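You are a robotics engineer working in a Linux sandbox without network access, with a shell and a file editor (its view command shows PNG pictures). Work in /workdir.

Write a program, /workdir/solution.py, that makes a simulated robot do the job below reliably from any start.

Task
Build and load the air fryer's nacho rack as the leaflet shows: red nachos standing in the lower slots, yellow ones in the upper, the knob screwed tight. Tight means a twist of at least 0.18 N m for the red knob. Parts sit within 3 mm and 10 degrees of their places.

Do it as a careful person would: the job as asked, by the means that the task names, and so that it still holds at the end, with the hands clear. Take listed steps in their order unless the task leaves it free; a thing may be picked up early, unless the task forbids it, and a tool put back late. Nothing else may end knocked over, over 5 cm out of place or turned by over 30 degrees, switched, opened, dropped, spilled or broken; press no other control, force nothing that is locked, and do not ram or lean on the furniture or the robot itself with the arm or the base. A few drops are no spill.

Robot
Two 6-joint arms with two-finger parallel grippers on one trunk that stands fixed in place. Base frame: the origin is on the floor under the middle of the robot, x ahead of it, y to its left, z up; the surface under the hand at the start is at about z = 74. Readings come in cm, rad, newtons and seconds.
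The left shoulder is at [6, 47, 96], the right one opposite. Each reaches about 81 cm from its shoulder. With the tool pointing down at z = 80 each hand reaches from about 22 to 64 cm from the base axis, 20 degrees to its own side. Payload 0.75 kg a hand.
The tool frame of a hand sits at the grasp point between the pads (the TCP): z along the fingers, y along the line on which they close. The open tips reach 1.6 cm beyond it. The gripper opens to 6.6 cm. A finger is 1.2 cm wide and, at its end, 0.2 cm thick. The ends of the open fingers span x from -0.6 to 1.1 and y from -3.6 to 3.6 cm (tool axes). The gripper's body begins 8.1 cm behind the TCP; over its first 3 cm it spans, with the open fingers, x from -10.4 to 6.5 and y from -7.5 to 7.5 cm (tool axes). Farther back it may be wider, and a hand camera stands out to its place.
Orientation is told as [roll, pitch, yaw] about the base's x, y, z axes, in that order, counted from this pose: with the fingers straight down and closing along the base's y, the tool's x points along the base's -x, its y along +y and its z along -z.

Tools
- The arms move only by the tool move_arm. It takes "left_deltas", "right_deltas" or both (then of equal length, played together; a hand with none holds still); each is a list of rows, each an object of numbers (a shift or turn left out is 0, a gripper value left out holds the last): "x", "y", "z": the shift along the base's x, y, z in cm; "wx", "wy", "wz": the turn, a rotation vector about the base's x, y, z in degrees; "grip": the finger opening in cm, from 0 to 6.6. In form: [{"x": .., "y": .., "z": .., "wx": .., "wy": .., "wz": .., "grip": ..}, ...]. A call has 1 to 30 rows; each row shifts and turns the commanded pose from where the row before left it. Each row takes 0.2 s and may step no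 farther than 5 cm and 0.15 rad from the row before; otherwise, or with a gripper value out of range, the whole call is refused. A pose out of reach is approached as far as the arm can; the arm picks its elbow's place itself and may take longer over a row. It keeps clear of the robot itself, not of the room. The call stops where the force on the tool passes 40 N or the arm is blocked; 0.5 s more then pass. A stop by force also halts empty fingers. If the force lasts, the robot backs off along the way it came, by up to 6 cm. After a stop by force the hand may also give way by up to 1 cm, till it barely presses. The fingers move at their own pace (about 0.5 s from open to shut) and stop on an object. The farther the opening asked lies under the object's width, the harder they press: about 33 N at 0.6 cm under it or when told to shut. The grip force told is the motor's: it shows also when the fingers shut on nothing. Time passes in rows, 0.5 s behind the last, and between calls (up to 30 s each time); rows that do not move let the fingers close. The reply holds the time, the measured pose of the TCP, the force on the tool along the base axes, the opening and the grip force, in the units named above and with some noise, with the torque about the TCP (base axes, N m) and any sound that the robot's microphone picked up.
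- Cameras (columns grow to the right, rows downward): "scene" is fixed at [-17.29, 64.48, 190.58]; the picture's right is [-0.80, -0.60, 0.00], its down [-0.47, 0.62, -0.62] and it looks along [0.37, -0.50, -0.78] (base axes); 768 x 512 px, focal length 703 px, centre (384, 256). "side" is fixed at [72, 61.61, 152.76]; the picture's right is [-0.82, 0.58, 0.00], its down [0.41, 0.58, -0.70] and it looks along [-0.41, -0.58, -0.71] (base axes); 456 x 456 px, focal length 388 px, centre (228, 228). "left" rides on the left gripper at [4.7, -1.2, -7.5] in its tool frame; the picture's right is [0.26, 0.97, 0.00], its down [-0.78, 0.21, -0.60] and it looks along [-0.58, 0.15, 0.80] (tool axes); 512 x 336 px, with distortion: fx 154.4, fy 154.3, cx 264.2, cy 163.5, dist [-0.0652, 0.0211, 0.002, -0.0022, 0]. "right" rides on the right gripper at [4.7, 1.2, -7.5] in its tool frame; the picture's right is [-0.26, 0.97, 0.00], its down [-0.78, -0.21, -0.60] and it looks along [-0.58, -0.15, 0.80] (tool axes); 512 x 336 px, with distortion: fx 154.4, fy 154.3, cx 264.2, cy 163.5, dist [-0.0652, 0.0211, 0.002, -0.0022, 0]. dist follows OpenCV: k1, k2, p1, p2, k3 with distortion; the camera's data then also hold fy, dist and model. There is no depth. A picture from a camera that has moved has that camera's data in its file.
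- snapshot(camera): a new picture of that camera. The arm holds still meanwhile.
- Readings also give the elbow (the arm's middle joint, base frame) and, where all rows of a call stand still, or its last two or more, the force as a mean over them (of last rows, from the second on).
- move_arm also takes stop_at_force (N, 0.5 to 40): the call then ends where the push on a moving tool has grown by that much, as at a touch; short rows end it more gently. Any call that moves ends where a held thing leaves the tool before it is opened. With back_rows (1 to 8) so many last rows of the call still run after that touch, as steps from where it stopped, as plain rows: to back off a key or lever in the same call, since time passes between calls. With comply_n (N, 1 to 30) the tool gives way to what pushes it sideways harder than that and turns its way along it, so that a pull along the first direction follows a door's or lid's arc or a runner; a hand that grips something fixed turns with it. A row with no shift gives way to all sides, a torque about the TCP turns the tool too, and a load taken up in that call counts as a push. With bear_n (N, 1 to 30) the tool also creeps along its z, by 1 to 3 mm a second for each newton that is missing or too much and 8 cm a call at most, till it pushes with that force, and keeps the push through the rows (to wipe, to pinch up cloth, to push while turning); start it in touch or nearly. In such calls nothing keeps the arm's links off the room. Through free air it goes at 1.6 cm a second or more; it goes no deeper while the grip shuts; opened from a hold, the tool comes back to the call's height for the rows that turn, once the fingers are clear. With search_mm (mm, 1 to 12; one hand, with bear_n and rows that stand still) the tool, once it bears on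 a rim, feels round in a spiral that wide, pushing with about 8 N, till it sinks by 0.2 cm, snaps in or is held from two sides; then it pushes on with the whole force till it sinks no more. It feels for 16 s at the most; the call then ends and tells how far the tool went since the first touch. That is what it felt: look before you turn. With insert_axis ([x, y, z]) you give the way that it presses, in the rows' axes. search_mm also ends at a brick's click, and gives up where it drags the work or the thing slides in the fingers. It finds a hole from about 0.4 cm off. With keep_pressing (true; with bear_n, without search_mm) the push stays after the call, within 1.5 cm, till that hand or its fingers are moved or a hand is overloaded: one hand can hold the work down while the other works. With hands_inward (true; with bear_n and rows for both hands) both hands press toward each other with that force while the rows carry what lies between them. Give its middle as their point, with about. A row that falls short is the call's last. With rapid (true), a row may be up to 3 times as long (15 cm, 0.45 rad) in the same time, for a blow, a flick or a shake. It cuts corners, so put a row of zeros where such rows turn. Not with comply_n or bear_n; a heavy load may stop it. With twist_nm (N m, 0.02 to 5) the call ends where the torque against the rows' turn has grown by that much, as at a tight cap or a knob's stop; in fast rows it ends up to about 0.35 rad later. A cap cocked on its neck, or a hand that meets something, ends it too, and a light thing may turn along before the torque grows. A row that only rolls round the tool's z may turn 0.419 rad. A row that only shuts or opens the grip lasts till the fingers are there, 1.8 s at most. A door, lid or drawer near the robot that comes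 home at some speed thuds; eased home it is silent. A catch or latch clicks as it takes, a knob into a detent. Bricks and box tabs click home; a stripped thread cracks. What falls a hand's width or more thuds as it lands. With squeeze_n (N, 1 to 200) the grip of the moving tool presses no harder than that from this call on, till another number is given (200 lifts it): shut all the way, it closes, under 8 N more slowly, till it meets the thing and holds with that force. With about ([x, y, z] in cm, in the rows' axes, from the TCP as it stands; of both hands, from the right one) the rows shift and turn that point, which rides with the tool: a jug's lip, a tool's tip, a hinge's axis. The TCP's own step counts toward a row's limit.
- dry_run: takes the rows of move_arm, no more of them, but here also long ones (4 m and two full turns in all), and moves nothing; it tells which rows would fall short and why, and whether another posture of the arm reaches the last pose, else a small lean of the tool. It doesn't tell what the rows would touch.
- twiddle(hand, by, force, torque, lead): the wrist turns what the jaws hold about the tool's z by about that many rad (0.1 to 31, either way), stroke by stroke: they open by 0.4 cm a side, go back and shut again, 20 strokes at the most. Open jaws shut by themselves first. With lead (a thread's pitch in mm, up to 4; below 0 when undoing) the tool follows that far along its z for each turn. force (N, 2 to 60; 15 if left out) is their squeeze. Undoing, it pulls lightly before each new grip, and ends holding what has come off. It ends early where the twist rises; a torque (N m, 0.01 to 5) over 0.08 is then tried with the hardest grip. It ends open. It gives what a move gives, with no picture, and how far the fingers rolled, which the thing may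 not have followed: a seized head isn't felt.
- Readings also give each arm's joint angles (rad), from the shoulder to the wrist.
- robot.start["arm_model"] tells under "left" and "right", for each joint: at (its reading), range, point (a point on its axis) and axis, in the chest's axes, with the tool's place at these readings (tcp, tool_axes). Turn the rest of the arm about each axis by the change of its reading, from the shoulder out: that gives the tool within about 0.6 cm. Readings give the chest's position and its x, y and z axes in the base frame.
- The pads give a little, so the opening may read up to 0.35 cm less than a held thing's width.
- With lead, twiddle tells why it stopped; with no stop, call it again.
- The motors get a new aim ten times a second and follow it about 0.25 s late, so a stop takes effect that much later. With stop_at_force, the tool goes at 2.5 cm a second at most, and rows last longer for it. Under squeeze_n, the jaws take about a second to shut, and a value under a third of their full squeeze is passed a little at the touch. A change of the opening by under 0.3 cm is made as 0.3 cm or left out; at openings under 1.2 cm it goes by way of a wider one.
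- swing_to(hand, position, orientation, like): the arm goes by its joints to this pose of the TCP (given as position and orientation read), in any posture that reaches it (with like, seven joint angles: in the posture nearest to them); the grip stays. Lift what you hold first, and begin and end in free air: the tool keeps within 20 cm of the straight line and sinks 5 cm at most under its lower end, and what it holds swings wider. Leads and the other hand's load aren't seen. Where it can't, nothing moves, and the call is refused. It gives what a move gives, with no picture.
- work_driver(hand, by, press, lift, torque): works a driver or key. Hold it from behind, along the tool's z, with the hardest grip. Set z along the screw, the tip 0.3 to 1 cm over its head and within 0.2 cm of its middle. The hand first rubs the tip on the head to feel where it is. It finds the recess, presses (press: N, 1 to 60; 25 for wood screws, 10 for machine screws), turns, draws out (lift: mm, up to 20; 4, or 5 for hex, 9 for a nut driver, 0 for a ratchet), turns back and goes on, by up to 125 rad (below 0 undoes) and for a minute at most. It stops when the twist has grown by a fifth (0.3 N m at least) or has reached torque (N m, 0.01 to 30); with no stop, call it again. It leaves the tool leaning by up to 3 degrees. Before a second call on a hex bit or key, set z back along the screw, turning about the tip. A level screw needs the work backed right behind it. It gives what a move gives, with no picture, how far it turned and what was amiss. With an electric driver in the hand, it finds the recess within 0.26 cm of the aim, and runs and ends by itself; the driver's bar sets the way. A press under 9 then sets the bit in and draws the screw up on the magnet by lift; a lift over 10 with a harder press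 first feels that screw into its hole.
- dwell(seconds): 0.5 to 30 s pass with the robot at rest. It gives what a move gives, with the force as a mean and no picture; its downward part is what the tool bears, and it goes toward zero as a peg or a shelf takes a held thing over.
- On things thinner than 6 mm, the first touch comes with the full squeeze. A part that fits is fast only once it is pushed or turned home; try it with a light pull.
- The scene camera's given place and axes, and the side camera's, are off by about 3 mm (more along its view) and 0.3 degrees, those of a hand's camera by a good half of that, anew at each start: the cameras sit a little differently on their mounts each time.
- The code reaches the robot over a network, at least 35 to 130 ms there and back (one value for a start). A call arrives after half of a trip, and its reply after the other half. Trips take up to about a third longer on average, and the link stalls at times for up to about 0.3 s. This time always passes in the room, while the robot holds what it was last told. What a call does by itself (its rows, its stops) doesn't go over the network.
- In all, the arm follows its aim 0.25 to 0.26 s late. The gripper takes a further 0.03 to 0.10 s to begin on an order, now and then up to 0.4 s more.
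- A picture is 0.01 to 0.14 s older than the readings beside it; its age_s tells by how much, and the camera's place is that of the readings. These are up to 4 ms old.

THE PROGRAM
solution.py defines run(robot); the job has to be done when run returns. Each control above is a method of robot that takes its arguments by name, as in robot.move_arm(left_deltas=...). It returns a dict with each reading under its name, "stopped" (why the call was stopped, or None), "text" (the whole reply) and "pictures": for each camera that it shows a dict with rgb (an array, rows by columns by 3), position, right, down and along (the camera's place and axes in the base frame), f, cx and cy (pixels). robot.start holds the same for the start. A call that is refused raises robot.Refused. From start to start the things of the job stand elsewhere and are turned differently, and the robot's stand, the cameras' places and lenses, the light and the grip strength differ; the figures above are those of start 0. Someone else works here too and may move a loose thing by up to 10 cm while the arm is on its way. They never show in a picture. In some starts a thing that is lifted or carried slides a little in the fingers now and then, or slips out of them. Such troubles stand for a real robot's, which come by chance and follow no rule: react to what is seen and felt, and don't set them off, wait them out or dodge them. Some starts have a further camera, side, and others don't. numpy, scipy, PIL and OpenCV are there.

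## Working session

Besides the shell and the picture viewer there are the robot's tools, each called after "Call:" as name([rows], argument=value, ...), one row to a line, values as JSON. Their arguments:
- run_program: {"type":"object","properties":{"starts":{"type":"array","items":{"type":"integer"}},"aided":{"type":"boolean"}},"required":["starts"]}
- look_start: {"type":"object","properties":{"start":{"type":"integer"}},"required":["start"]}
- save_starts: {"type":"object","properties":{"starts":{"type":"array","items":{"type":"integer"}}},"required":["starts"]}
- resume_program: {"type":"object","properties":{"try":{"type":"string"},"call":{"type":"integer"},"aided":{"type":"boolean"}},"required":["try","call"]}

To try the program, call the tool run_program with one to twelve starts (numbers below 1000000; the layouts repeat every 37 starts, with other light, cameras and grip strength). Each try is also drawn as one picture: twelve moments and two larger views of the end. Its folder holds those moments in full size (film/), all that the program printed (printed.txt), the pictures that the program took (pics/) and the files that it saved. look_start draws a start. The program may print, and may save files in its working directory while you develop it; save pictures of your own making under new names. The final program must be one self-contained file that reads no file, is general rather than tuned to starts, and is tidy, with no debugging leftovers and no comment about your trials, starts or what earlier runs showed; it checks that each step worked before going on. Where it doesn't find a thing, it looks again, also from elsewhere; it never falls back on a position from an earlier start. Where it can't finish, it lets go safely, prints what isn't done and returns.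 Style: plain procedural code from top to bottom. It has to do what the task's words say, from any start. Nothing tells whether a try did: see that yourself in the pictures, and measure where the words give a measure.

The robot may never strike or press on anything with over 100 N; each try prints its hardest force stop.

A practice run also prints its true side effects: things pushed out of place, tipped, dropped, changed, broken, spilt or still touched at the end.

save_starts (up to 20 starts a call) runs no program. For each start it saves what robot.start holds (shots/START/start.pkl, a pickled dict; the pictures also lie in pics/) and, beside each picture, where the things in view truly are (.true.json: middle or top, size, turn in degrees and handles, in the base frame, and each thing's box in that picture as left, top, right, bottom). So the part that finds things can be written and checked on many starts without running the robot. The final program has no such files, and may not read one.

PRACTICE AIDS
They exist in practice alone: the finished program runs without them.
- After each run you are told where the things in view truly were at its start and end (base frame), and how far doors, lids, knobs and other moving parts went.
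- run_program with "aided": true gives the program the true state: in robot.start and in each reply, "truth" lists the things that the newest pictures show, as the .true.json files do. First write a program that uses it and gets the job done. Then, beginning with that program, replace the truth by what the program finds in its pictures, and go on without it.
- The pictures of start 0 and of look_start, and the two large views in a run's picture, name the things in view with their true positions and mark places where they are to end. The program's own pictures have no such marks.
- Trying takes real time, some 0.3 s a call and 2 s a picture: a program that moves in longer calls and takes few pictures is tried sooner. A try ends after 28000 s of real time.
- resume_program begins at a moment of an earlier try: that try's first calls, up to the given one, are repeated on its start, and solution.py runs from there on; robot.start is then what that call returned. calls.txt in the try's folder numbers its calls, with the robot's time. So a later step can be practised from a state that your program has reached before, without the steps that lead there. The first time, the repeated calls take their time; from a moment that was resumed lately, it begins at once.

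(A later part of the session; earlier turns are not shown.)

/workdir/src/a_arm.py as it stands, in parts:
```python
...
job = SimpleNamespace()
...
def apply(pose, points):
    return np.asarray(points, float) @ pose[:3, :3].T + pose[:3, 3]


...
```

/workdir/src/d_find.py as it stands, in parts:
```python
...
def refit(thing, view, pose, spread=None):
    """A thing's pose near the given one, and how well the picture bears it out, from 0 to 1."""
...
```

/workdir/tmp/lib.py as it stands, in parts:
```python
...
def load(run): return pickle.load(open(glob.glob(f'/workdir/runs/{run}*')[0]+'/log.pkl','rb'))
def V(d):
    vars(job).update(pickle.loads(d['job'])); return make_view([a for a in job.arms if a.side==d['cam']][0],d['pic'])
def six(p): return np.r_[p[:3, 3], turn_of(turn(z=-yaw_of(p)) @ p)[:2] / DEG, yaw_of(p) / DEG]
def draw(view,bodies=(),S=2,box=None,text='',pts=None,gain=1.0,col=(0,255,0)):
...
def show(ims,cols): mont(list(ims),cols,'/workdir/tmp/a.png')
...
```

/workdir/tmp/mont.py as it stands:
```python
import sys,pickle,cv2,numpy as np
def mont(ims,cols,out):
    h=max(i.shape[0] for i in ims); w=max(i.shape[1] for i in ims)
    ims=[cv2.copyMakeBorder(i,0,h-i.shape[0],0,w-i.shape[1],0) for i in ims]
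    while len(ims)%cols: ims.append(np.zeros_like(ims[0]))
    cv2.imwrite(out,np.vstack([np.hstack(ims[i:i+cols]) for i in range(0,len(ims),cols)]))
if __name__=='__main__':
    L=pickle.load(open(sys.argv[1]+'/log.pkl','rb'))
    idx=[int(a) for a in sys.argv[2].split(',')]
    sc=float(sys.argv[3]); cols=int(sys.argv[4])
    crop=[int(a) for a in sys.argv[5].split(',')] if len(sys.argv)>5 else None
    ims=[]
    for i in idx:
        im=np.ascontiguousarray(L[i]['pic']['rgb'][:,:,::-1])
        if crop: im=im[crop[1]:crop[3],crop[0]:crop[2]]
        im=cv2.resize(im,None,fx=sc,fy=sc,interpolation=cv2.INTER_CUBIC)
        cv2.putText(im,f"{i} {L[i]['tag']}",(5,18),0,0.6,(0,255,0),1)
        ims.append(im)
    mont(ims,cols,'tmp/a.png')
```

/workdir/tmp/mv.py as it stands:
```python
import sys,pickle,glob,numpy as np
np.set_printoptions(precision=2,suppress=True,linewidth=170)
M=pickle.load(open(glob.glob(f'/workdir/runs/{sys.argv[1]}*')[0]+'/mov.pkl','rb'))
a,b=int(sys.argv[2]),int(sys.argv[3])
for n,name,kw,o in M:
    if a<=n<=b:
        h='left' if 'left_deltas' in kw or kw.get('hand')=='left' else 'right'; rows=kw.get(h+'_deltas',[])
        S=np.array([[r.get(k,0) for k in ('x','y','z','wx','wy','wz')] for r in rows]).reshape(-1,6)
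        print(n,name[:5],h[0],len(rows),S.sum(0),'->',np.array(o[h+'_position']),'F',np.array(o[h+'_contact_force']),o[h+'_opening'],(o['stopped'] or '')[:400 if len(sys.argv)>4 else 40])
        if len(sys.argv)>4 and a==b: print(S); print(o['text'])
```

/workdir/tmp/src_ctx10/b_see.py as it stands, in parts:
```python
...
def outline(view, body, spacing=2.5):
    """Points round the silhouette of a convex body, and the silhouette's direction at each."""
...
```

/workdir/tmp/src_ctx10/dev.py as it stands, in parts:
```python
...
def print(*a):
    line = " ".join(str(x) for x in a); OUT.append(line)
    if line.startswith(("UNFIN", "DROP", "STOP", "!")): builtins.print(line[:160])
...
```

Call:
run_program(starts=[16,32,36,53,31,24], aided=true)

```text
start 16: the program ran to its end; ended at 2205 s after 1529 calls; force stops 3, the hardest at 42 N; side effects: none; picture: runs/053_start16/film.png
truly, at the start (base frame, cm): black drip pan middle [62.0, 7.0, 79.1], turned -90.0 degrees; round slotted rack middle [53.3, 28.4, 75.0], turned -91.0 degrees; round slotted rack middle [53.2, -13.0, 75.0], turned -85.0 degrees; black riser middle [49.5, 2.2, 75.8], turned 97.0 degrees; red chilli nacho middle [53.8, 47.3, 77.5], turned -102.0 degrees; red chilli nacho middle [59.9, 46.0, 77.5], turned -102.0 degrees; red chilli nacho middle [62.9, 45.3, 77.5], turned -102.0 degrees; red chilli nacho middle [72.0, 43.3, 77.5], turned -102.0 degrees; red chilli nacho middle [49.8, -31.1, 77.5], turned -83.0 degrees; red chilli nacho middle [59.1, -30.0, 77.5], turned -83.0 degrees; red chilli nacho middle [62.2, -29.6, 77.5], turned -83.0 degrees; red chilli nacho middle [68.3, -28.9, 77.5], turned -83.0 degrees; yellow corn nacho middle [56.8, 46.7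, 77.5], turned -102.0 degrees; yellow corn nacho middle [65.9, 44.6, 77.5], turned -102.0 degrees; yellow corn nacho middle [68.9, 44.0, 77.5], turned -102.0 degrees; yellow corn nacho middle [75.0, 42.6, 77.5], turned -102.0 degrees
truly, at the end (base frame, cm): black drip pan middle [44.1, 7.7, 79.1], turned -97.0 degrees; round slotted rack middle [44.1, 7.7, 76.1], turned -98.0 degrees; round slotted rack middle [44.1, 7.6, 81.8], turned -97.0 degrees; black riser middle [44.1, 7.7, 79.0], turned 107.0 degrees; red chilli nacho middle [44.9, 13.0, 77.7], turned 81.0 degrees; red chilli nacho middle [48.2, 10.8, 77.7], turned -143.0 degrees; red chilli nacho middle [49.5, 6.9, 77.7], turned 171.0 degrees; red chilli nacho middle [47.3, 3.6, 77.7], turned 127.0 degrees; red chilli nacho middle [40.9, 11.9, 77.7], turned 127.0 degrees; red chilli nacho middle [43.4, 2.4, 77.7], turned -98.0 degrees; red chilli nacho middle [38.9, 8.4, 77.7], turned 172.0 degrees; red chilli nacho middle [39.9, 4.4, 77.7], turned -143.0 degrees; yellow corn nacho middle [44.7, 13.0, 83.4], turned 83.0 degrees; yellow corn nacho middle [48.3, 11.0, 83.4], turned -142.0 degrees; yellow corn nacho middle [49.3, 6.9, 83.4], turned 173.0 degrees; yellow corn nacho middle [47.3, 3.3, 83.4], turned 128.0 degrees
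STOPPED 132 stopped in row 15 (left hand): the held thing left the tool; the comma
DROPPED 132 0.9 [52.91  7.85 83.19]
STOPPED 1064 stopped in row 15 (left hand): the torque grew by the amount asked; th
DROPPED 1141 0.33 [40.18  4.51 87.24]
STOPPED 1487 stopped in row 1 (right hand): the force on the tool passed its limit 
STOPPED 1506 stopped in row 6 (right hand): the force on the tool passed its limit 
STOPPED 1524 stopped in row 6 (right hand): the force on the tool passed its limit

start 32: the program ran to its end; ended at 1524 s after 1047 calls; force stops 0; side effects: none; picture: runs/053_start32/film.png
truly, at the start (base frame, cm): black drip pan middle [48.5, -7.5, 79.1], turned -92.0 degrees; round slotted rack middle [45.4, 12.8, 75.0], turned -6.0 degrees; round slotted rack middle [40.1, -27.4, 75.0], turned -80.0 degrees; black riser middle [31.2, 13.8, 75.8], turned 8.0 degrees; red chilli nacho middle [33.5, 34.0, 77.5], turned -103.0 degrees; red chilli nacho middle [39.5, 32.6, 77.5], turned -103.0 degrees; red chilli nacho middle [42.5, 31.9, 77.5], turned -103.0 degrees; red chilli nacho middle [51.5, 29.7, 77.5], turned -103.0 degrees; red chilli nacho middle [34.3, -43.3, 77.5], turned -92.0 degrees; red chilli nacho middle [43.6, -43.6, 77.5], turned -92.0 degrees; red chilli nacho middle [46.7, -43.7, 77.5], turned -92.0 degrees; red chilli nacho middle [52.9, -43.9, 77.5], turned -92.0 degrees; yellow corn nacho middle [36.5, 33.3, 77.5], turned -103.0 degrees; yellow corn nacho middle [45.5, 31.1, 77.5], turned -103.0 degrees; yellow corn nacho middle [48.5, 30.4, 77.5], turned -103.0 degrees; yellow corn nacho middle [54.6, 29.0, 77.5], turned -103.0 degrees
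truly, at the end (base frame, cm): black drip pan middle [34.3, -3.5, 79.1], turned -90.0 degrees; round slotted rack middle [34.4, -3.6, 81.8], turned 0.0 degrees; round slotted rack middle [34.4, -3.5, 76.1], turned -90.0 degrees; red chilli nacho middle [30.8, 0.5, 77.7], turned -45.0 degrees; red chilli nacho middle [34.4, 1.7, 77.7], turned -90.0 degrees; red chilli nacho middle [29.0, -3.5, 77.7], turned 1.0 degrees; red chilli nacho middle [38.0, 0.2, 77.7], turned -136.0 degrees; red chilli nacho middle [30.7, -7.2, 77.7], turned -135.0 degrees; red chilli nacho middle [34.3, -8.8, 77.7], turned -91.0 degrees; red chilli nacho middle [39.5, -3.5, 77.7], turned -179.0 degrees; red chilli nacho middle [38.3, -7.4, 77.7], turned -46.0 degrees; yellow corn nacho middle [30.5, 0.2, 83.4], turned -44.0 degrees; yellow corn nacho middle [34.3, 1.8, 83.4], turned -90.0 degrees; yellow corn nacho middle [28.9, -3.6, 83.4], turned 0.0 degrees; yellow corn nacho middle [38.1, 0.1, 83.4], turned -135.0 degrees; yellow corn nacho middle [30.5, -7.3, 83.4], turned -135.0 degrees
STOPPED 735 stopped in row 18 (right hand): the torque grew by the amount asked; t

start 36: the program ran to its end; ended at 1892 s after 1347 calls; force stops 0; side effects: none; picture: runs/053_start36/film.png
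truly, at the start (base frame, cm): black drip pan middle [57.0, -3.0, 79.1], turned -90.0 degrees; round slotted rack middle [46.0, 16.7, 75.0], turned -79.0 degrees; round slotted rack middle [50.0, -23.2, 75.0], turned -85.0 degrees; black riser middle [59.3, 10.8, 75.8], turned -122.0 degrees; red chilli nacho middle [42.1, 32.4, 77.5], turned -80.0 degrees; red chilli nacho middle [48.2, 33.5, 77.5], turned -80.0 degrees; red chilli nacho middle [51.3, 34.0, 77.5], turned -80.0 degrees; red chilli nacho middle [60.4, 35.7, 77.5], turned -80.0 degrees; red chilli nacho middle [42.6, -39.4, 77.5], turned -96.0 degrees; red chilli nacho middle [51.8, -40.4, 77.5], turned -96.0 degrees; red chilli nacho middle [54.9, -40.7, 77.5], turned -96.0 degrees; red chilli nacho middle [61.1, -41.3, 77.5], turned -96.0 degrees; yellow corn nacho middle [45.2, 32.9, 77.5], turned -80.0 degrees; yellow corn nacho middle [54.3, 34.6, 77.5], turned -80.0 degrees; yellow corn nacho middle [57.4, 35.1, 77.5], turned -80.0 degrees; yellow corn nacho middle [63.5, 36.3, 77.5], turned -80.0 degrees
truly, at the end (base frame, cm): black drip pan middle [41.2, -5.4, 79.1], turned -90.0 degrees; round slotted rack middle [41.2, -5.4, 81.8], turned -90.0 degrees; round slotted rack middle [41.1, -5.5, 76.1], turned -91.0 degrees; black riser middle [41.1, -5.4, 79.0], turned -149.0 degrees; red chilli nacho middle [37.4, -9.1, 77.7], turned -136.0 degrees; red chilli nacho middle [41.1, -0.3, 77.7], turned -91.0 degrees; red chilli nacho middle [41.0, -10.8, 77.7], turned -90.0 degrees; red chilli nacho middle [37.4, -1.7, 77.7], turned -45.0 degrees; red chilli nacho middle [35.9, -5.4, 77.7], turned 179.0 degrees; red chilli nacho middle [44.9, -9.3, 77.7], turned 133.0 degrees; red chilli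 nacho middle [46.5, -5.6, 77.7], turned 180.0 degrees; red chilli nacho middle [44.9, -1.7, 77.7], turned -136.0 degrees; yellow corn nacho middle [37.5, -9.1, 83.4], turned -135.0 degrees; yellow corn nacho middle [41.2, 0.0, 83.4], turned -90.0 degrees; yellow corn nacho middle [41.1, -10.8, 83.4], turned -90.0 degrees; yellow corn nacho middle [37.5, -1.7, 83.4], turned -45.0 degrees
STOPPED 94 stopped in row 16 (right hand): the held thing left the tool; the comm
DROPPED 94 0.84 [46.42 -4.28 82.78]
STOPPED 109 stopped in row 12 (right hand): the held thing left the tool; the comm
DROPPED 109 0.78 [43.16 -4.71 82.83]
STOPPED 936 stopped in row 17 (right hand): the torque grew by the amount asked; t

start 53: the program ran to its end; ended at 2227 s after 1544 calls; force stops 0; side effects: none; picture: runs/053_start53/film.png
truly, at the start (base frame, cm): black drip pan middle [62.0, 7.0, 79.1], turned -90.0 degrees; round slotted rack middle [53.3, 28.4, 75.0], turned -91.0 degrees; round slotted rack middle [53.2, -13.1, 75.0], turned -85.0 degrees; black riser middle [49.5, 2.2, 75.8], turned 97.0 degrees; red chilli nacho middle [53.8, 47.3, 77.5], turned -102.0 degrees; red chilli nacho middle [59.9, 46.0, 77.5], turned -102.0 degrees; red chilli nacho middle [62.9, 45.3, 77.5], turned -102.0 degrees; red chilli nacho middle [72.0, 43.3, 77.5], turned -102.0 degrees; red chilli nacho middle [49.8, -31.1, 77.5], turned -83.0 degrees; red chilli nacho middle [59.1, -30.0, 77.5], turned -83.0 degrees; red chilli nacho middle [62.1, -29.6, 77.5], turned -83.0 degrees; red chilli nacho middle [68.3, -28.9, 77.5], turned -83.0 degrees; yellow corn nacho middle [56.9, 46.6, 77.5], turned -102.0 degrees; yellow corn nacho middle [65.9, 44.6, 77.5],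 turned -102.0 degrees; yellow corn nacho middle [69.0, 43.9, 77.5], turned -102.0 degrees; yellow corn nacho middle [75.0, 42.6, 77.5], turned -102.0 degrees
truly, at the end (base frame, cm): black drip pan middle [44.9, 8.0, 79.1], turned -89.0 degrees; round slotted rack middle [44.8, 8.1, 76.1], turned -88.0 degrees; round slotted rack middle [44.9, 8.0, 81.8], turned -89.0 degrees; black riser middle [44.8, 8.0, 79.0], turned 108.0 degrees; red chilli nacho middle [39.6, 7.9, 77.7], turned -178.0 degrees; red chilli nacho middle [48.4, 11.8, 77.7], turned -133.0 degrees; red chilli nacho middle [48.7, 4.4, 77.7], turned 137.0 degrees; red chilli nacho middle [50.2, 8.2, 77.7], turned -178.0 degrees; red chilli nacho middle [41.0, 11.6, 77.7], turned -43.0 degrees; red chilli nacho middle [45.0, 2.7, 77.7], turned -88.0 degrees; red chilli nacho middle [44.7, 13.4, 77.7], turned -88.0 degrees; red chilli nacho middle [41.3, 4.2, 77.7], turned -131.0 degrees; yellow corn nacho middle [39.4, 7.8, 83.4], turned -179.0 degrees; yellow corn nacho middle [48.5, 11.8, 83.4], turned -133.0 degrees; yellow corn nacho middle [50.2, 8.2, 83.4], turned -179.0 degrees; yellow corn nacho middle [48.6, 4.4, 83.4], turned 137.0 degrees
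STOPPED 129 stopped in row 11 (left hand): the held thing left the tool; the comma
DROPPED 129 0.86 [55.94  7.62 83.03]
STOPPED 145 stopped in row 25 (left hand): the held thing left the tool; the comma
DROPPED 145 0.79 [44.54  7.88 83.1 ]
STOPPED 1155 stopped in row 15 (left hand): the torque grew by the amount asked; th

start 31: the program ran to its end; ended at 1994 s after 1402 calls; force stops 0; side effects: none; picture: runs/053_start31/film.png
truly, at the start (base frame, cm): black drip pan middle [56.2, -7.5, 79.1], turned -88.0 degrees; round slotted rack middle [44.0, 12.5, 75.0], turned -178.0 degrees; round slotted rack middle [47.5, -27.5, 75.0], turned -78.0 degrees; black riser middle [42.4, -11.0, 75.8], turned -52.0 degrees; red chilli nacho middle [47.8, 27.2, 77.5], turned -84.0 degrees; red chilli nacho middle [54.0, 27.9, 77.5], turned -84.0 degrees; red chilli nacho middle [57.1, 28.2, 77.5], turned -84.0 degrees; red chilli nacho middle [66.3, 29.2, 77.5], turned -84.0 degrees; red chilli nacho middle [48.0, -42.9, 77.5], turned -91.0 degrees; red chilli nacho middle [57.3, -43.1, 77.5], turned -91.0 degrees; red chilli nacho middle [60.4, -43.2, 77.5], turned -91.0 degrees; red chilli nacho middle [66.6, -43.4, 77.5], turned -91.0 degrees; yellow corn nacho middle [50.9, 27.5, 77.5], turned -84.0 degrees; yellow corn nacho middle [60.2, 28.5, 77.5], turned -84.0 degrees; yellow corn nacho middle [63.2, 28.9, 77.5], turned -84.0 degrees; yellow corn nacho middle [69.4, 29.6, 77.5], turned -84.0 degrees
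truly, at the end (base frame, cm): black drip pan middle [42.4, -6.3, 79.1], turned -88.0 degrees; round slotted rack middle [42.4, -6.3, 81.8], turned -89.0 degrees; round slotted rack middle [42.4, -6.4, 76.1], turned -89.0 degrees; black riser middle [42.4, -6.4, 79.0], turned -42.0 degrees; red chilli nacho middle [38.8, -10.0, 77.7], turned -134.0 degrees; red chilli nacho middle [42.3, -1.1, 77.7], turned -89.0 degrees; red chilli nacho middle [42.5, -11.6, 77.7], turned -89.0 degrees; red chilli nacho middle [38.7, -2.7, 77.7], turned -44.0 degrees; red chilli nacho middle [37.1, -6.4, 77.7], turned -179.0 degrees; red chilli nacho middle [46.1, -10.0, 77.7], turned -44.0 degrees; red chilli nacho middle [47.6, -6.4, 77.7], turned -179.0 degrees; red chilli nacho middle [46.1, -2.5, 77.7], turned -134.0 degrees; yellow corn nacho middle [38.7, -10.1, 83.4], turned -134.0 degrees; yellow corn nacho middle [42.4, -0.9, 83.4], turned -89.0 degrees; yellow corn nacho middle [42.4, -11.6, 83.4], turned -89.0 degrees; yellow corn nacho middle [38.6, -2.6, 83.4], turned -44.0 degrees
STOPPED 970 stopped in row 20 (right hand): the torque grew by the amount asked; t

start 24: the program ran to its end; ended at 2182 s after 1529 calls; force stops 0; side effects: none; picture: runs/053_start24/film.png
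truly, at the start (base frame, cm): black drip pan middle [57.0, -3.0, 79.1], turned -90.0 degrees; round slotted rack middle [49.2, 17.7, 75.0], turned -79.0 degrees; round slotted rack middle [45.0, -23.1, 75.0], turned -82.0 degrees; black riser middle [44.3, -4.5, 75.8], turned 32.0 degrees; red chilli nacho middle [42.8, 33.9, 77.5], turned -77.0 degrees; red chilli nacho middle [48.9, 35.4, 77.5], turned -77.0 degrees; red chilli nacho middle [51.9, 36.1, 77.5], turned -77.0 degrees; red chilli nacho middle [60.9, 38.2, 77.5], turned -77.0 degrees; red chilli nacho middle [48.3, -39.7, 77.5], turned -94.0 degrees; red chilli nacho middle [57.6, -40.3, 77.5], turned -94.0 degrees; red chilli nacho middle [60.7, -40.5, 77.5], turned -94.0 degrees; red chilli nacho middle [66.9, -41.0, 77.5], turned -94.0 degrees; yellow corn nacho middle [45.8, 34.7, 77.5], turned -77.0 degrees; yellow corn nacho middle [54.9, 36.8, 77.5], turned -77.0 degrees; yellow corn nacho middle [57.9, 37.5, 77.5], turned -77.0 degrees; yellow corn nacho middle [63.9, 39.0, 77.5], turned -77.0 degrees
truly, at the end (base frame, cm): black drip pan middle [41.3, 6.0, 79.1], turned -86.0 degrees; round slotted rack middle [41.3, 6.0, 76.1], turned -85.0 degrees; round slotted rack middle [41.3, 6.0, 81.8], turned -86.0 degrees; black riser middle [41.3, 6.0, 79.0], turned 133.0 degrees; red chilli nacho middle [35.9, 5.5, 77.7], turned 6.0 degrees; red chilli nacho middle [44.7, 10.0, 77.7], turned 50.0 degrees; red chilli nacho middle [46.6, 6.5, 77.7], turned 5.0 degrees; red chilli nacho middle [45.3, 2.6, 77.7], turned -40.0 degrees; red chilli nacho middle [37.3, 9.3, 77.7], turned -40.0 degrees; red chilli nacho middle [41.7, 0.8, 77.7], turned -86.0 degrees; red chilli nacho middle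 [40.8, 11.4, 77.7], turned -85.0 degrees; red chilli nacho middle [37.9, 1.9, 77.7], turned -130.0 degrees; yellow corn nacho middle [35.8, 5.6, 83.4], turned 4.0 degrees; yellow corn nacho middle [44.8, 10.0, 83.4], turned -131.0 degrees; yellow corn nacho middle [46.8, 6.4, 83.4], turned 5.0 degrees; yellow corn nacho middle [45.2, 2.6, 83.4], turned -41.0 degrees
STOPPED 122 stopped in row 15 (right hand): the held thing left the tool; the comm
DROPPED 122 0.88 [48.27 -1.69 82.86]
STOPPED 141 stopped in row 17 (right hand): the held thing left the tool; the comm
DROPPED 141 0.78 [41.04 -0.06 82.99]
STOPPED 1176 stopped in row 18 (left hand): the torque grew by the amount asked; th
```

```bash
cd /workdir && python3 tmp/judge.py 053 | cut -c1-200; for s in 16 32 36 53 31 24; do echo == $s; grep -c "^nacho" runs/053_start$s/out.txt; grep "^MISSED\|^NOT IN\|^SLID\|^UNFIN\|^POSTURE\|CRASH\|^fix\|^Not done" runs/053_start$s/out.txt | cut -c1-60 | tr '\n' ';' | cut -c1-900; echo; done
```

```text
_start16 12 worst 0.16 {} |5| |6| |7|
_start24 12 worst 0.22 {} |5| |6| |7|
_start31 12 worst 0.23 {} |5| |6| |7|
_start32 12 worst 0.29 {'r5': [0.08, -0.28, 0.0, 9.0]} |5| 
      588 +r5 lower<sink<set_knob<screw_knob |6| |7|
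_start36 12 worst 0.14 {} |5| |6| |7|
_start53 12 worst 0.23 {} |5| |6| |7|
== 16
21
fix [0] [3, 6];fix [] [3, 6];fix [2] [];fix [] [4, 5];fix [] [];fix [0, 1, 5, 7] [];fix [] [];MISSED 1487 0.8 1.32 [-1.  -0.2  0.9 -0.3  0.   0. ];

== 32
16
fix [] [];NOT IN 849 1.14;SLIDE 859 0.0;NOT IN 921 1.22;SLIDE 930 0.04;NOT IN 991 1.18;SLIDE 1000 0.0;fix [0] [];fix [] [];

== 36
20
fix [5, 6] [];fix [] [];fix [0, 1, 4] [2];fix [] [2];fix [5] [2];fix [] [2];fix [] [];

== 53
20
fix [0, 1, 3, 4, 5, 7] [4];fix [6] [2];fix [] [2];fix [] [];SLID 1401 0.69;fix [0, 3] [];fix [5] [];fix [] [];

== 31
20
fix [0, 1] [2, 5];fix [] [5];fix [] [];NOT IN 1030 1.06;SLIDE 1039 0.07;fix [3, 4, 6] [];fix [6] [];fix [] [];

== 24
20
fix [3, 4] [];fix [4, 6] [1, 3, 5, 6, 7];fix [2] [3, 7];fix [] [3, 7];fix [] [];SLID 1428 0.48;fix [0, 6] [6];fix [] [];
```

```bash
cd /workdir && awk '/^MARK 6/{p=1} p' runs/053_start16/out.txt | grep -v "^  lower\|^  refit\|^  chroma\|^  nacho" | cut -c1-210 | head -90
```

```text
MARK 6 1075 t 1567.5
nacho 1075 right yellow stand 0 -> 5 lean 16 cost 19.2
  took 0.18 [-1.3 -0.6 -1.8 -0.1 -0.   0.1]
  set [ 0.2 -0.7 -2.   0.  -0.2  0.1]
nacho 1101 right yellow stand 2 -> 6 lean 20 cost 23.7
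  took 0.12 [-1.6 -0.7 -1.4 -0.1  0.3  0. ]
  set [-0.3 -0.9 -0.  -0.2  0.  -0. ]
nacho 1125 left yellow rack 5 -> 3 lean 0 cost 3.4
  took 0.33 [ 1.8 -2.2 -2.  -0.4 -0.5  0.3]
DROPPED 1141 0.33 [40.18  4.51 87.24]
MARK drop1142 1142 t 1653.7
stand left [ 51.73  48.27  73.92  -0.09  -0.04 -11.38] [None, 'yellow', None, None, 'yellow', 'yellow', None, 'yellow']
inspect 1157 3 [None, None, None, None, None, (-0.09, -9), (0.12, 0), None] [None, None, None, None, None, None, None, None] [-97.0, -98.0, -97.0]
nacho 1157 left yellow rack 5 -> 3 lean 0 cost 3.4
  took 0.15 [ 0.2  0.   0.4 -0.1  0.3  0.1]
  set [-0.4  0.5  0.6  0.   0.3  0.4]
nacho 1183 right yellow stand 3 -> 5 lean 16 cost 19.3
  took 0.15 [-1.6  0.7 -1.7 -0.   0.1  0.1]
  set [-0.3 -0.5 -0.1 -0.2 -0.1  0. ]
nacho 1208 left yellow rack 5 -> 4 lean 0 cost 4.6
  took 0.12 [-0.  -0.  -1.4  0.   0.1  0.3]
  set [-0.2  0.3  0.3  0.1  0.   0. ]
nacho 1233 right yellow stand 6 -> 5 lean 16 cost 19.4
  took 0.12 [ 0.2 -0.2 -1.7 -0.1  0.   0.1]
  set [ 0.5 -0.1  0.6 -0.1 -0.1 -0.1]
nacho 1257 left yellow stand 1 -> 2 lean 0 cost 4.6
  took 0.15 [ 1.6  0.4 -0.3  0.  -0.4 -0.6]
  set [ 0.4  0.4 -0.8  0.1  0.1  0.2]
nacho 1284 left yellow stand 4 -> 1 lean 0 cost 5.4
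  took 0.12 [ 1.7  0.5 -0.9  0.2 -0.1 -0.1]
  set [-0.4  0.3  0.2  0.1  0.1 -0.2]
nacho 1311 left yellow stand 5 -> 0 lean 8 cost 12.0
  took 0.15 [ 1.8  1.8 -3.1  0.2 -0.3  0.1]
  set [-1.   0.1 -2.2 -0.1  0.3 -0. ]
nacho 1338 left yellow stand 7 -> 7 lean 10 cost 13.0
  took 0.12 [ 0.2  0.2 -2.8  0.3  0.2 -0.2]
  set [-0.   0.5  0.2  0.2 -0.1  0. ]
inspect 1376 3 [(-0.3, 1), (-0.24, -1), (0.12, 0), (0.02, 0), (0.07, 1), (0.19, 1), (0.11, 2), (-0.33, 2)] [-0.26, -0.26, 0.13, None, None, None, None, -0.3] [-97.0, -98.0, -97.0]
fix [0, 1, 5, 7] []
  took 0.15 [ 1.7 -1.1 -0.8 -0.4 -0.2 -0.1]
  adjust 1388 [0.3 0.  0. ] [-0.6  1.5  3.2]
  adjust 1389 [ 0.21 -0.02  0.01] [-18.3  15.8  -0.2]
  adjust 1390 [-0.19 -0.02 -0.04] [-4.8  3.9  1.3]
  adjust 1391 [ 0.04 -0.02 -0.  ] [-8.7  9.7  0. ]
  took 0.12 [-0.6 -0.4 -4.  -0.1  0.2 -0.1]
  adjust 1405 [ 0.24 -0.    0.  ] [-4.1  3.1  1.5]
  adjust 1406 [ 0.17  0.   -0.12] [-16.   11.   -1.4]
  adjust 1407 [-0.09 -0.01 -0.09] [ 5.2 -5.3  4.2]
  adjust 1408 [-0.09  0.   -0.02] [-11.2   9.6   0.3]
  took 0.15 [ 0.5  1.1 -2.   0.1  0.4  0.1]
  adjust 1423 [-0.19 -0.    0.  ] [ 4.5 -6.1  3.4]
  adjust 1424 [-0.19 -0.01  0.  ] [-1.8  1.   1.7]
  adjust 1425 [-0.17 -0.01  0.  ] [ 0.4 -4.1  3.8]
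  adjust 1426 [-0.12  0.01 -0.01] [-6.7  3.3 -0.4]
  took 0.15 [ 0.  -0.1 -2.2  1.   0.6 -0. ]
  adjust 1439 [0.33 0.   0.  ] [ 13.7 -13.    8.6]
  adjust 1440 [ 0.05 -0.   -0.55] [-16.6  17.7  -1.9]
  adjust 1440 [ 0.05 -0.   -0.55] [-16.6  17.7  -1.9]
  adjust 1440 [ 0.05 -0.   -0.55] [-16.6  17.7  -1.9]
inspect 1452 3 [(0.01, 1), (0.04, -1), (0.11, 0), (0.02, 0), (0.08, 1), (-0.12, 2), (0.12, 0), (0.09, 0)] [-0.05, 0.1, 0.13, None, None, None, None, 0.06] [-97.0, -98.0, -97.0]
fix [] []
done: yellow nachos
MARK 7 1452 t 2079.0
stand off by 13.147696381603218
  took 0.87 [ 1.2  0.1 -0.8  0.1  0.1 -0.2]
stand off by 0.6044890392184215
stand off by 8.549843077919782
STOPPED 1487 stopped in row 1 (right hand): the force on the tool passed its limit 
MISSED 1487 0.8 1.32 [-1.  -0.2  0.9 -0.3  0.   0. ]
stand off by 8.343130705518007
  took 0.9 [-0.7 -2.   0.2 -0.5  0.4  0.2]
STOPPED 1506 stopped in row 6 (right hand): the force on the tool passed its limit 
stand off by 8.180535175690807
  took 0.9 [-1.2 -0.1 -0.5 -0.2  0.2  0.3]
STOPPED 1524 stopped in row 6 (right hand): the force on the tool passed its limit 
done: stands back in place
MARK 8 1528 t 2202.5
```

```bash
cd /workdir && grep -n "^stand\|^excess" runs/053_start16/out.txt | cut -c1-150; python3 tmp/mv.py 053_start16 1478 1528 | cut -c1-200 | tail -60; cat > tmp/t36.py <<'E'
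exec(open('/workdir/tmp/lib.py').read())
L=load('053_start16'); ims=[]
for e in [e for e in L if e['n']>1470 and e['cam']=='right'][:6]:
    v=V(e); st=job.arms[1].stand
    ims.append(draw(v,[apply(st.pose,st.bodies[0])],1.2,None,f'{e["n"]} {e["tag"][:40]}',pts=outline(v,apply(st.home,st.bodies[0]),8)[0]))
show(ims,3)
E
python3 tmp/t36.py
```

```text
329:stand left [ 64.33  45.53  73.84   0.    -0.04 -12.12] ['red', 'yellow', 'red', 'red', 'yellow', 'yellow', 'red', 'yellow']
330:excess 11.747304108141087
343:excess -0.15979107091115452
355:stand right [ 57.84 -29.75  73.88  -0.    -0.02   7.19] ['yellow', 'red', 'yellow', 'yellow', 'red', 'red', 'yellow', 'red']
356:excess 8.003538796663726
369:excess -0.6402485436868517
1078:stand left [ 51.73  48.27  73.92  -0.09  -0.04 -11.38] [None, 'yellow', None, None, 'yellow', 'yellow', None, 'yellow']
1374:stand off by 13.147696381603218
1388:stand off by 0.6044890392184215
1389:stand off by 8.549843077919782
1403:stand off by 8.343130705518007
1418:stand off by 8.180535175690807
1478 move_ r 1 [ 0.05 -0.09 -0.5  -0.1  -0.27  0.24] -> [ 38.61 -32.43  78.81] F [1.5 0.8 5.2] 2.43 
1479 move_ r 1 [ 0.48  0.23 -0.28  0.16 -0.3   0.09] -> [ 38.65 -32.45  78.25] F [-8.4 -2.7  3.6] 2.43 
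1480 move_ r 1 [-0.57 -0.03 -0.72 -0.17  0.34  0.13] -> [ 38.58 -32.47  77.8 ] F [0.1 0.  3.7] 2.43 
1481 move_ r 1 [ 0.47  0.35 -0.29  0.4  -0.31 -0.21] -> [ 38.6  -32.35  77.31] F [-7.3 -4.2  5.1] 2.43 
1482 move_ r 1 [ 0.05 -0.15 -0.51  0.07  0.11 -0.49] -> [ 38.67 -32.3   76.88] F [-6.1 -1.8  4.9] 2.43 
1483 move_ r 1 [-0.54 -0.32 -0.41 -0.25  0.61  0.39] -> [ 38.76 -32.3   76.73] F [2.1 2.1 9.5] 2.43 
1484 move_ r 1 [-0.32 -0.07 -0.06 -0.79  0.46  0.34] -> [ 38.74 -32.3   76.73] F [4.4 3.3 6.3] 2.46 
1485 move_ r 1 [-0.14 -0.08 -0.07 -0.17  0.23 -0.18] -> [ 38.73 -32.31  76.73] F [8.7 6.7 9.3] 2.49 
1486 move_ r 1 [0 0 0 0 0 0] -> [ 38.66 -32.35  76.74] F [4.8 1.8 5.9] 2.25 
1487 move_ r 1 [0 0 0 0 0 0] -> [ 38.51 -32.4   76.75] F [-5.2 -2.5 -0.3] 1.32 stopped in row 1 (right hand): the force
1488 move_ r 1 [0 0 0 0 0 0] -> [ 38.49 -32.36  76.75] F [-1.4  0.1  0. ] 2.46 
1489 move_ r 4 [ 0.34  0.11  5.22  0.24 -1.04 -0.3 ] -> [ 38.45 -32.56  81.04] F [ 0.  -0.5 -7. ] 2.46 
1490 move_ r 22 [ 10.24   0.92   6.83  -1.11  -3.1  -78.7 ] -> [ 49.37 -31.1   89.17] F [1.2 0.3 3.8] 2.46 
1492 move_ r 22 [-10.74  -1.35  -8.83  -0.98   3.96  79.  ] -> [ 38.76 -32.52  80.53] F [1.7 0.5 5.3] 2.46 
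1494 move_ r 1 [ 0.01 -0.06 -0.49 -0.59 -0.62  0.18] -> [ 38.76 -32.59  80.02] F [2.2 0.2 4.5] 2.46 
1495 move_ r 1 [-0.04  0.1  -0.5  -0.05 -0.09 -0.11] -> [ 38.69 -32.5   79.54] F [1.6 0.2 5.2] 2.46 
1496 move_ r 1 [ 0.32  0.16 -0.35  0.15 -0.3   0.03] -> [ 38.6  -32.59  78.97] F [-7.6 -3.9  3.9] 2.46 
1497 move_ r 1 [-0.13 -0.04 -0.63  0.51  0.24 -0.15] -> [ 38.8  -32.35  78.55] F [-0.2  0.1  5. ] 2.46 
1498 move_ r 1 [-0.12 -0.19 -0.52 -0.23  0.25  0.17] -> [ 38.74 -32.46  78.08] F [1.4 1.3 5.5] 2.46 
1499 move_ r 1 [-0.09  0.13 -0.5  -0.26 -0.    0.3 ] -> [ 38.73 -32.46  77.57] F [ 2.  -0.3  4. ] 2.46 
1500 move_ r 1 [-0.04  0.03 -0.5  -0.1  -0.04  0.17] -> [ 38.7  -32.39  77.05] F [ 2.9 -0.2  5.2] 2.46 
1501 move_ r 1 [ 0.49  0.11 -0.09  0.59 -0.22 -0.53] -> [ 38.76 -32.34  76.79] F [-9.1 -3.5  3.5] 2.46 
1502 move_ r 1 [-0.53 -0.34 -0.26 -0.42  0.65  0.18] -> [ 38.79 -32.32  76.75] F [3.7 5.1 8.3] 2.46 
1503 move_ r 1 [-0.21 -0.18 -0.   -0.62  0.5  -0.03] -> [ 38.73 -32.36  76.75] F [4.3 4.1 5.9] 2.52 
1504 move_ r 1 [0 0 0 0 0 0] -> [ 38.63 -32.63  76.77] F [5.9 3.9 9.8] 0.93 
1505 move_ r 1 [0 0 0 0 0 0] -> [ 38.63 -32.63  76.77] F [ 7.   3.7 10.2] 0.9 
1506 move_ r 15 [ 8.69  1.33  0.17 -0.03 -0.63 -0.38] -> [ 38.85 -32.65  76.78] F [4.4 2.5 6.1] 0.93 stopped in row 6 (right hand): the force
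1507 move_ r 1 [0 0 0 0 0 0] -> [ 38.81 -32.61  76.8 ] F [4.3 2.  7.5] 2.34 
1508 move_ r 4 [ 0.44  0.11  5.24  0.19 -1.09 -0.31] -> [ 38.87 -32.71  80.96] F [-0.7  0.6 -8. ] 2.43 
1509 move_ r 22 [ 10.1    1.09   6.96  -1.86  -5.63 -79.04] -> [ 49.65 -31.18  89.27] F [-0.5 -0.2  2.7] 2.43 
1511 move_ r 22 [-10.89  -1.2   -8.87  -0.66   4.39  79.47] -> [ 38.95 -32.5   80.7 ] F [1.4 1.1 5.2] 2.43 
1513 move_ r 1 [-0.01 -0.09 -0.49 -0.73 -0.92  0.03] -> [ 38.9  -32.58  80.17] F [2.3 0.7 4.7] 2.43 
1514 move_ r 1 [-0.01  0.08 -0.5  -0.07 -0.02  0.13] -> [ 38.94 -32.55  79.65] F [1.8 0.  5.7] 2.43 
1515 move_ r 1 [-0.07  0.09 -0.5   0.06  0.15  0.02] -> [ 38.88 -32.51  79.19] F [2.9 0.8 5. ] 2.43 
1516 move_ r 1 [ 0.17  0.18 -0.41  0.31 -0.04  0.19] -> [ 38.63 -32.53  78.57] F [-5.4 -4.   3.7] 2.43 
1517 move_ r 1 [ 0.18 -0.15 -0.27  0.33 -0.42 -0.25] -> [ 38.93 -32.34  78.32] F [-3.  -1.   4.1] 2.43 
1518 move_ r 1 [-0.12 -0.14 -0.53 -0.02  0.35 -0.22] -> [ 39.03 -32.47  77.92] F [1.8 0.9 4.7] 2.43 
1519 move_ r 1 [-0.2   0.11 -0.49 -0.39  0.14  0.4 ] -> [ 38.85 -32.49  77.44] F [ 0.1 -0.4  4.9] 2.43 
1520 move_ r 1 [ 0.    0.05 -0.51  0.54 -0.07 -0.55] -> [ 38.89 -32.36  76.91] F [2.7 0.8 3.9] 2.43 
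1521 move_ r 1 [ 0.03 -0.2  -0.12 -0.3   0.02  0.67] -> [ 38.83 -32.38  76.78] F [-0.6  0.6  7. ] 2.43 
1522 move_ r 1 [0 0 0 0 0 0] -> [ 38.77 -32.42  76.74] F [-2.   1.3  6.6] 1.02 
1523 move_ r 1 [0 0 0 0 0 0] -> [ 38.74 -32.44  76.74] F [0.1 1.4 9.4] 0.9 
1524 move_ r 15 [ 8.4   1.29  0.18 -0.33 -0.33 -0.48] -> [ 38.84 -32.5   76.74] F [0.5 0.9 6.8] 0.93 stopped in row 6 (right hand): the force
1525 move_ r 1 [0 0 0 0 0 0] -> [ 38.69 -32.48  76.79] F [5.8 3.2 3.6] 2.37 
1526 move_ r 4 [ 0.49  0.02  5.24  0.03 -1.18 -0.38] -> [ 38.84 -32.7   81.13] F [ 0.1 -0.9 -8.2] 2.43 
1527 move_ r 22 [ 10.13   1.21   6.82  -1.81  -5.49 -79.25] -> [ 49.39 -31.12  89.11] F [-8.9 -3.5  1.4] 2.43 
```

View /workdir/tmp/a.png

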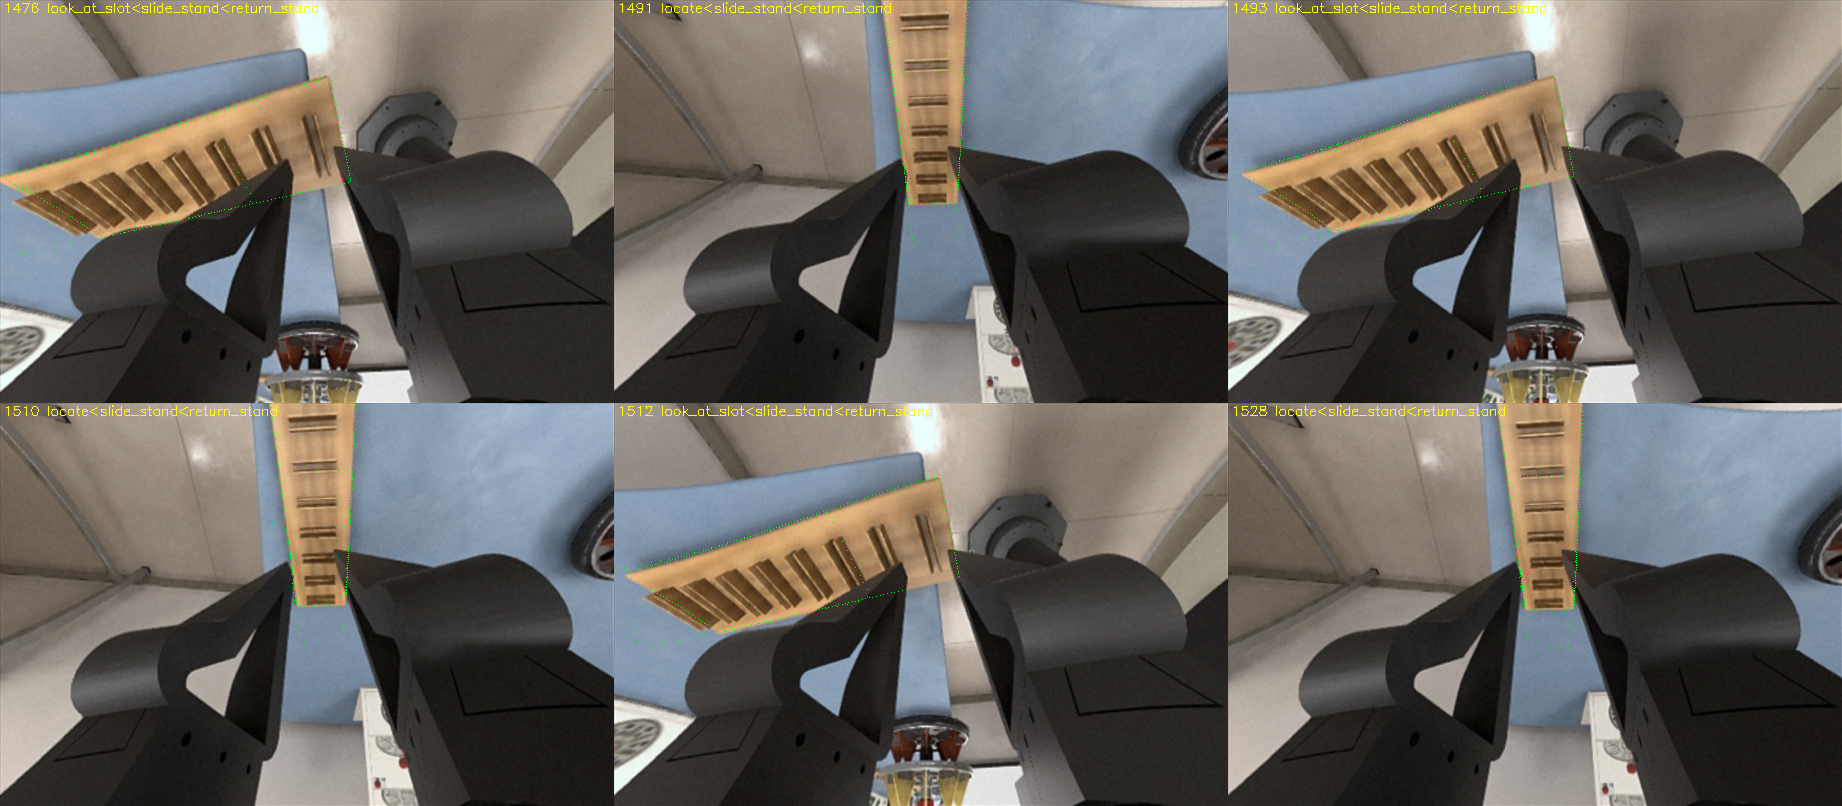

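```bash
cd /workdir && for d in runs/05[0-3]_*; do echo -n "${d##*/}: "; grep "^stand off by" $d/out.txt | awk '{printf "%.1f ", $4}'; echo -n " | stops: "; grep -c "^STOPPED.*force on" $d/out.txt; done | grep -v ": 0.0 0.0 \|: -*0\.. -*0\.. "; cat > tmp/t37.py <<'E'
exec(open('/workdir/tmp/lib.py').read())
for run in ('053_start16','053_start53'):
  L=load(run)
  for e in [e for e in L if e['cam']=='right' and ('stand' in e['tag'] or 'take_nacho' in e['tag'])]:
    v=V(e); st=job.arms[1].stand
    p,m=refit(st,v,st.pose,(1,1,.3,.05,.05,.1)); print(run,e['n'],e['tag'][:30],six(p),round(m,2), 'near end z',apply(p,(-12.5,0,0))[2].round(2))
E
python3 tmp/t37.py
```

```text
050_start16: 13.3 0.5 8.2 8.0 0.0  | stops: 0
050_start17: 0.3 1.2  | stops: 0
050_start18:  | stops: 0
050_start19: 1.2 3.1 0.2  | stops: 0
050_start20: 7.2 -0.1 6.5 0.3  | stops: 0
050_start21: 1.2 0.2  | stops: 0
050_start23: 1.0 1.4  | stops: 0
050_start24: 0.9 7.0 0.1  | stops: 0
050_start25: 0.6 1.4  | stops: 0
050_start26: 0.9 3.9 -0.4  | stops: 0
050_start4:  | stops: 0
051_start20:  | stops: 0
052_start16: 13.8 0.6 7.9 -0.3  | stops: 0
052_start18: 1.5 0.9  | stops: 0
052_start27: 6.8 0.7 7.3 -0.1  | stops: 1
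052_start29: -1.4 1.7 0.5  | stops: 0
052_start31: 10.0 0.3 5.1 0.6  | stops: 0
052_start32: 1.1 -0.0  | stops: 0
052_start33: 1.3 0.4  | stops: 0
052_start34: -0.0 1.0  | stops: 0
052_start4: 1.6 0.8 0.4  | stops: 0
053_start16: 13.1 0.6 8.5 8.3 8.2  | stops: 3
053_start24: 1.4 6.4 0.3  | stops: 0
053_start31: 9.7 -0.2 4.5 0.4  | stops: 0
053_start53: 13.1 0.6 7.6 -0.2  | stops: 0
053_start16 281 locate<read_stand<draw_stand [ 57.7  -29.75  73.9   -0.37  -0.16   7.1 ] 0.94 near end z 73.86
053_start16 283 read_stand<draw_stand<real_run [ 57.81 -29.72  73.87   0.08   0.1    7.16] 0.99 near end z 73.89
053_start16 285 read_stand<draw_stand<real_run [ 57.84 -29.73  73.83   0.94  -0.1    7.18] 0.99 near end z 73.8
053_start16 288 look_at_slot<slide_stand<draw_ [ 57.76 -29.66  73.82  -0.85  -0.05   7.19] 0.96 near end z 73.81
053_start16 304 locate<slide_stand<draw_stand [ 49.32 -30.86  73.9   -0.05  -0.02   6.93] 0.93 near end z 73.89
053_start16 406 look_at_slot<take_nacho<move_n [ 49.42 -30.65  73.78  -1.42  -0.22   7.05] 0.79 near end z 73.73
053_start16 431 look_at_slot<take_nacho<move_n [ 49.52 -30.67  73.72  -0.89   0.21   7.12] 0.9 near end z 73.77
053_start16 483 look_at_slot<take_nacho<move_n [ 49.64 -30.54  73.67  -0.07   0.2    7.42] 0.84 near end z 73.71
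053_start16 536 look_at_slot<take_nacho<move_n [ 49.64 -30.68  73.63   0.07   0.22   7.18] 0.73 near end z 73.68
053_start16 1079 look_at_slot<take_nacho<move_n [ 49.6  -30.69  73.78  -2.04   0.09   7.22] 0.8 near end z 73.8
053_start16 1104 look_at_slot<take_nacho<move_n [ 49.44 -30.72  73.8   -1.85   0.16   7.36] 0.8 near end z 73.83
053_start16 1187 look_at_slot<take_nacho<move_n [ 49.39 -30.72  73.78  -1.59   0.21   7.44] 0.87 near end z 73.83
053_start16 1237 look_at_slot<take_nacho<move_n [ 49.38 -30.7   73.61   0.15   0.22   7.5 ] 0.87 near end z 73.66
053_start16 1476 look_at_slot<slide_stand<retur [ 49.44 -30.8   73.85  -0.68  -0.05   7.6 ] 0.9 near end z 73.83
053_start16 1491 locate<slide_stand<return_stan [ 49.53 -30.88  73.86  -0.28   0.26   7.84] 0.95 near end z 73.92
053_start16 1493 look_at_slot<slide_stand<retur [ 49.5  -30.79  73.84  -1.37   0.1    7.94] 0.92 near end z 73.86
053_start16 1510 locate<slide_stand<return_stan [ 49.7  -30.81  73.84  -0.15   0.26   8.27] 0.97 near end z 73.9
053_start16 1512 look_at_slot<slide_stand<retur [ 49.67 -30.7   73.83  -0.71  -0.09   8.34] 0.95 near end z 73.81
053_start16 1528 locate<slide_stand<return_stan [ 49.7  -30.79  73.87  -0.17   0.29   8.47] 0.93 near end z 73.93
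053_start53 280 locate<read_stand<draw_stand [ 57.62 -29.84  73.93  -0.38  -0.22   7.2 ] 0.9 near end z 73.88
053_start53 282 read_stand<draw_stand<real_run [ 57.77 -29.77  73.9    0.25   0.06   7.22] 0.98 near end z 73.91
053_start53 284 read_stand<draw_stand<real_run [ 57.74 -29.81  73.85   0.32  -0.14   7.25] 0.99 near end z 73.82
053_start53 287 look_at_slot<slide_stand<draw_ [ 57.73 -29.71  73.87  -1.16   0.08   7.29] 0.94 near end z 73.89
053_start53 303 locate<slide_stand<draw_stand [ 49.73 -30.91  73.93  -0.02   0.16   7.13] 0.94 near end z 73.96
053_start53 421 look_at_slot<take_nacho<move_n [ 49.66 -30.63  73.78   0.58  -1.18   7.1 ] 0.66 near end z 73.53
053_start53 444 look_at_slot<take_nacho<move_n [ 50.   -30.69  73.73  -1.04   0.14   7.26] 0.8 near end z 73.76
053_start53 500 look_at_slot<take_nacho<move_n [ 49.97 -30.68  73.71  -0.8    0.25   7.28] 0.86 near end z 73.76
053_start53 552 look_at_slot<take_nacho<move_n [ 49.93 -30.74  73.67  -0.84  -0.05   7.18] 0.73 near end z 73.66
053_start53 554 locate<look_at_slot<take_nacho [ 49.88 -30.84  73.92  -0.07   0.04   7.05] 0.93 near end z 73.93
053_start53 556 look_at_slot<take_nacho<move_n [ 49.91 -30.71  73.7   -0.95   0.13   7.27] 0.61 near end z 73.73
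053_start53 1170 look_at_slot<take_nacho<move_n [ 50.01 -30.64  73.82  -2.41   0.18   7.53] 0.78 near end z 73.86
053_start53 1193 look_at_slot<take_nacho<move_n [ 49.93 -30.72  73.81  -1.88  -0.07   7.29] 0.81 near end z 73.79
053_start53 1251 look_at_slot<take_nacho<move_n [ 50.12 -30.65  73.78  -1.87   0.22   7.38] 0.81 near end z 73.83
053_start53 1304 look_at_slot<take_nacho<move_n [ 50.29 -30.65  73.7   -0.83   0.22   7.7 ] 0.82 near end z 73.75
053_start53 1528 look_at_slot<slide_stand<retur [ 50.21 -30.66  73.86  -1.03   0.     7.61] 0.89 near end z 73.86
053_start53 1543 locate<slide_stand<return_stan [ 57.91 -29.65  73.94  -0.45  -0.13   7.74] 0.93 near end z 73.91
```

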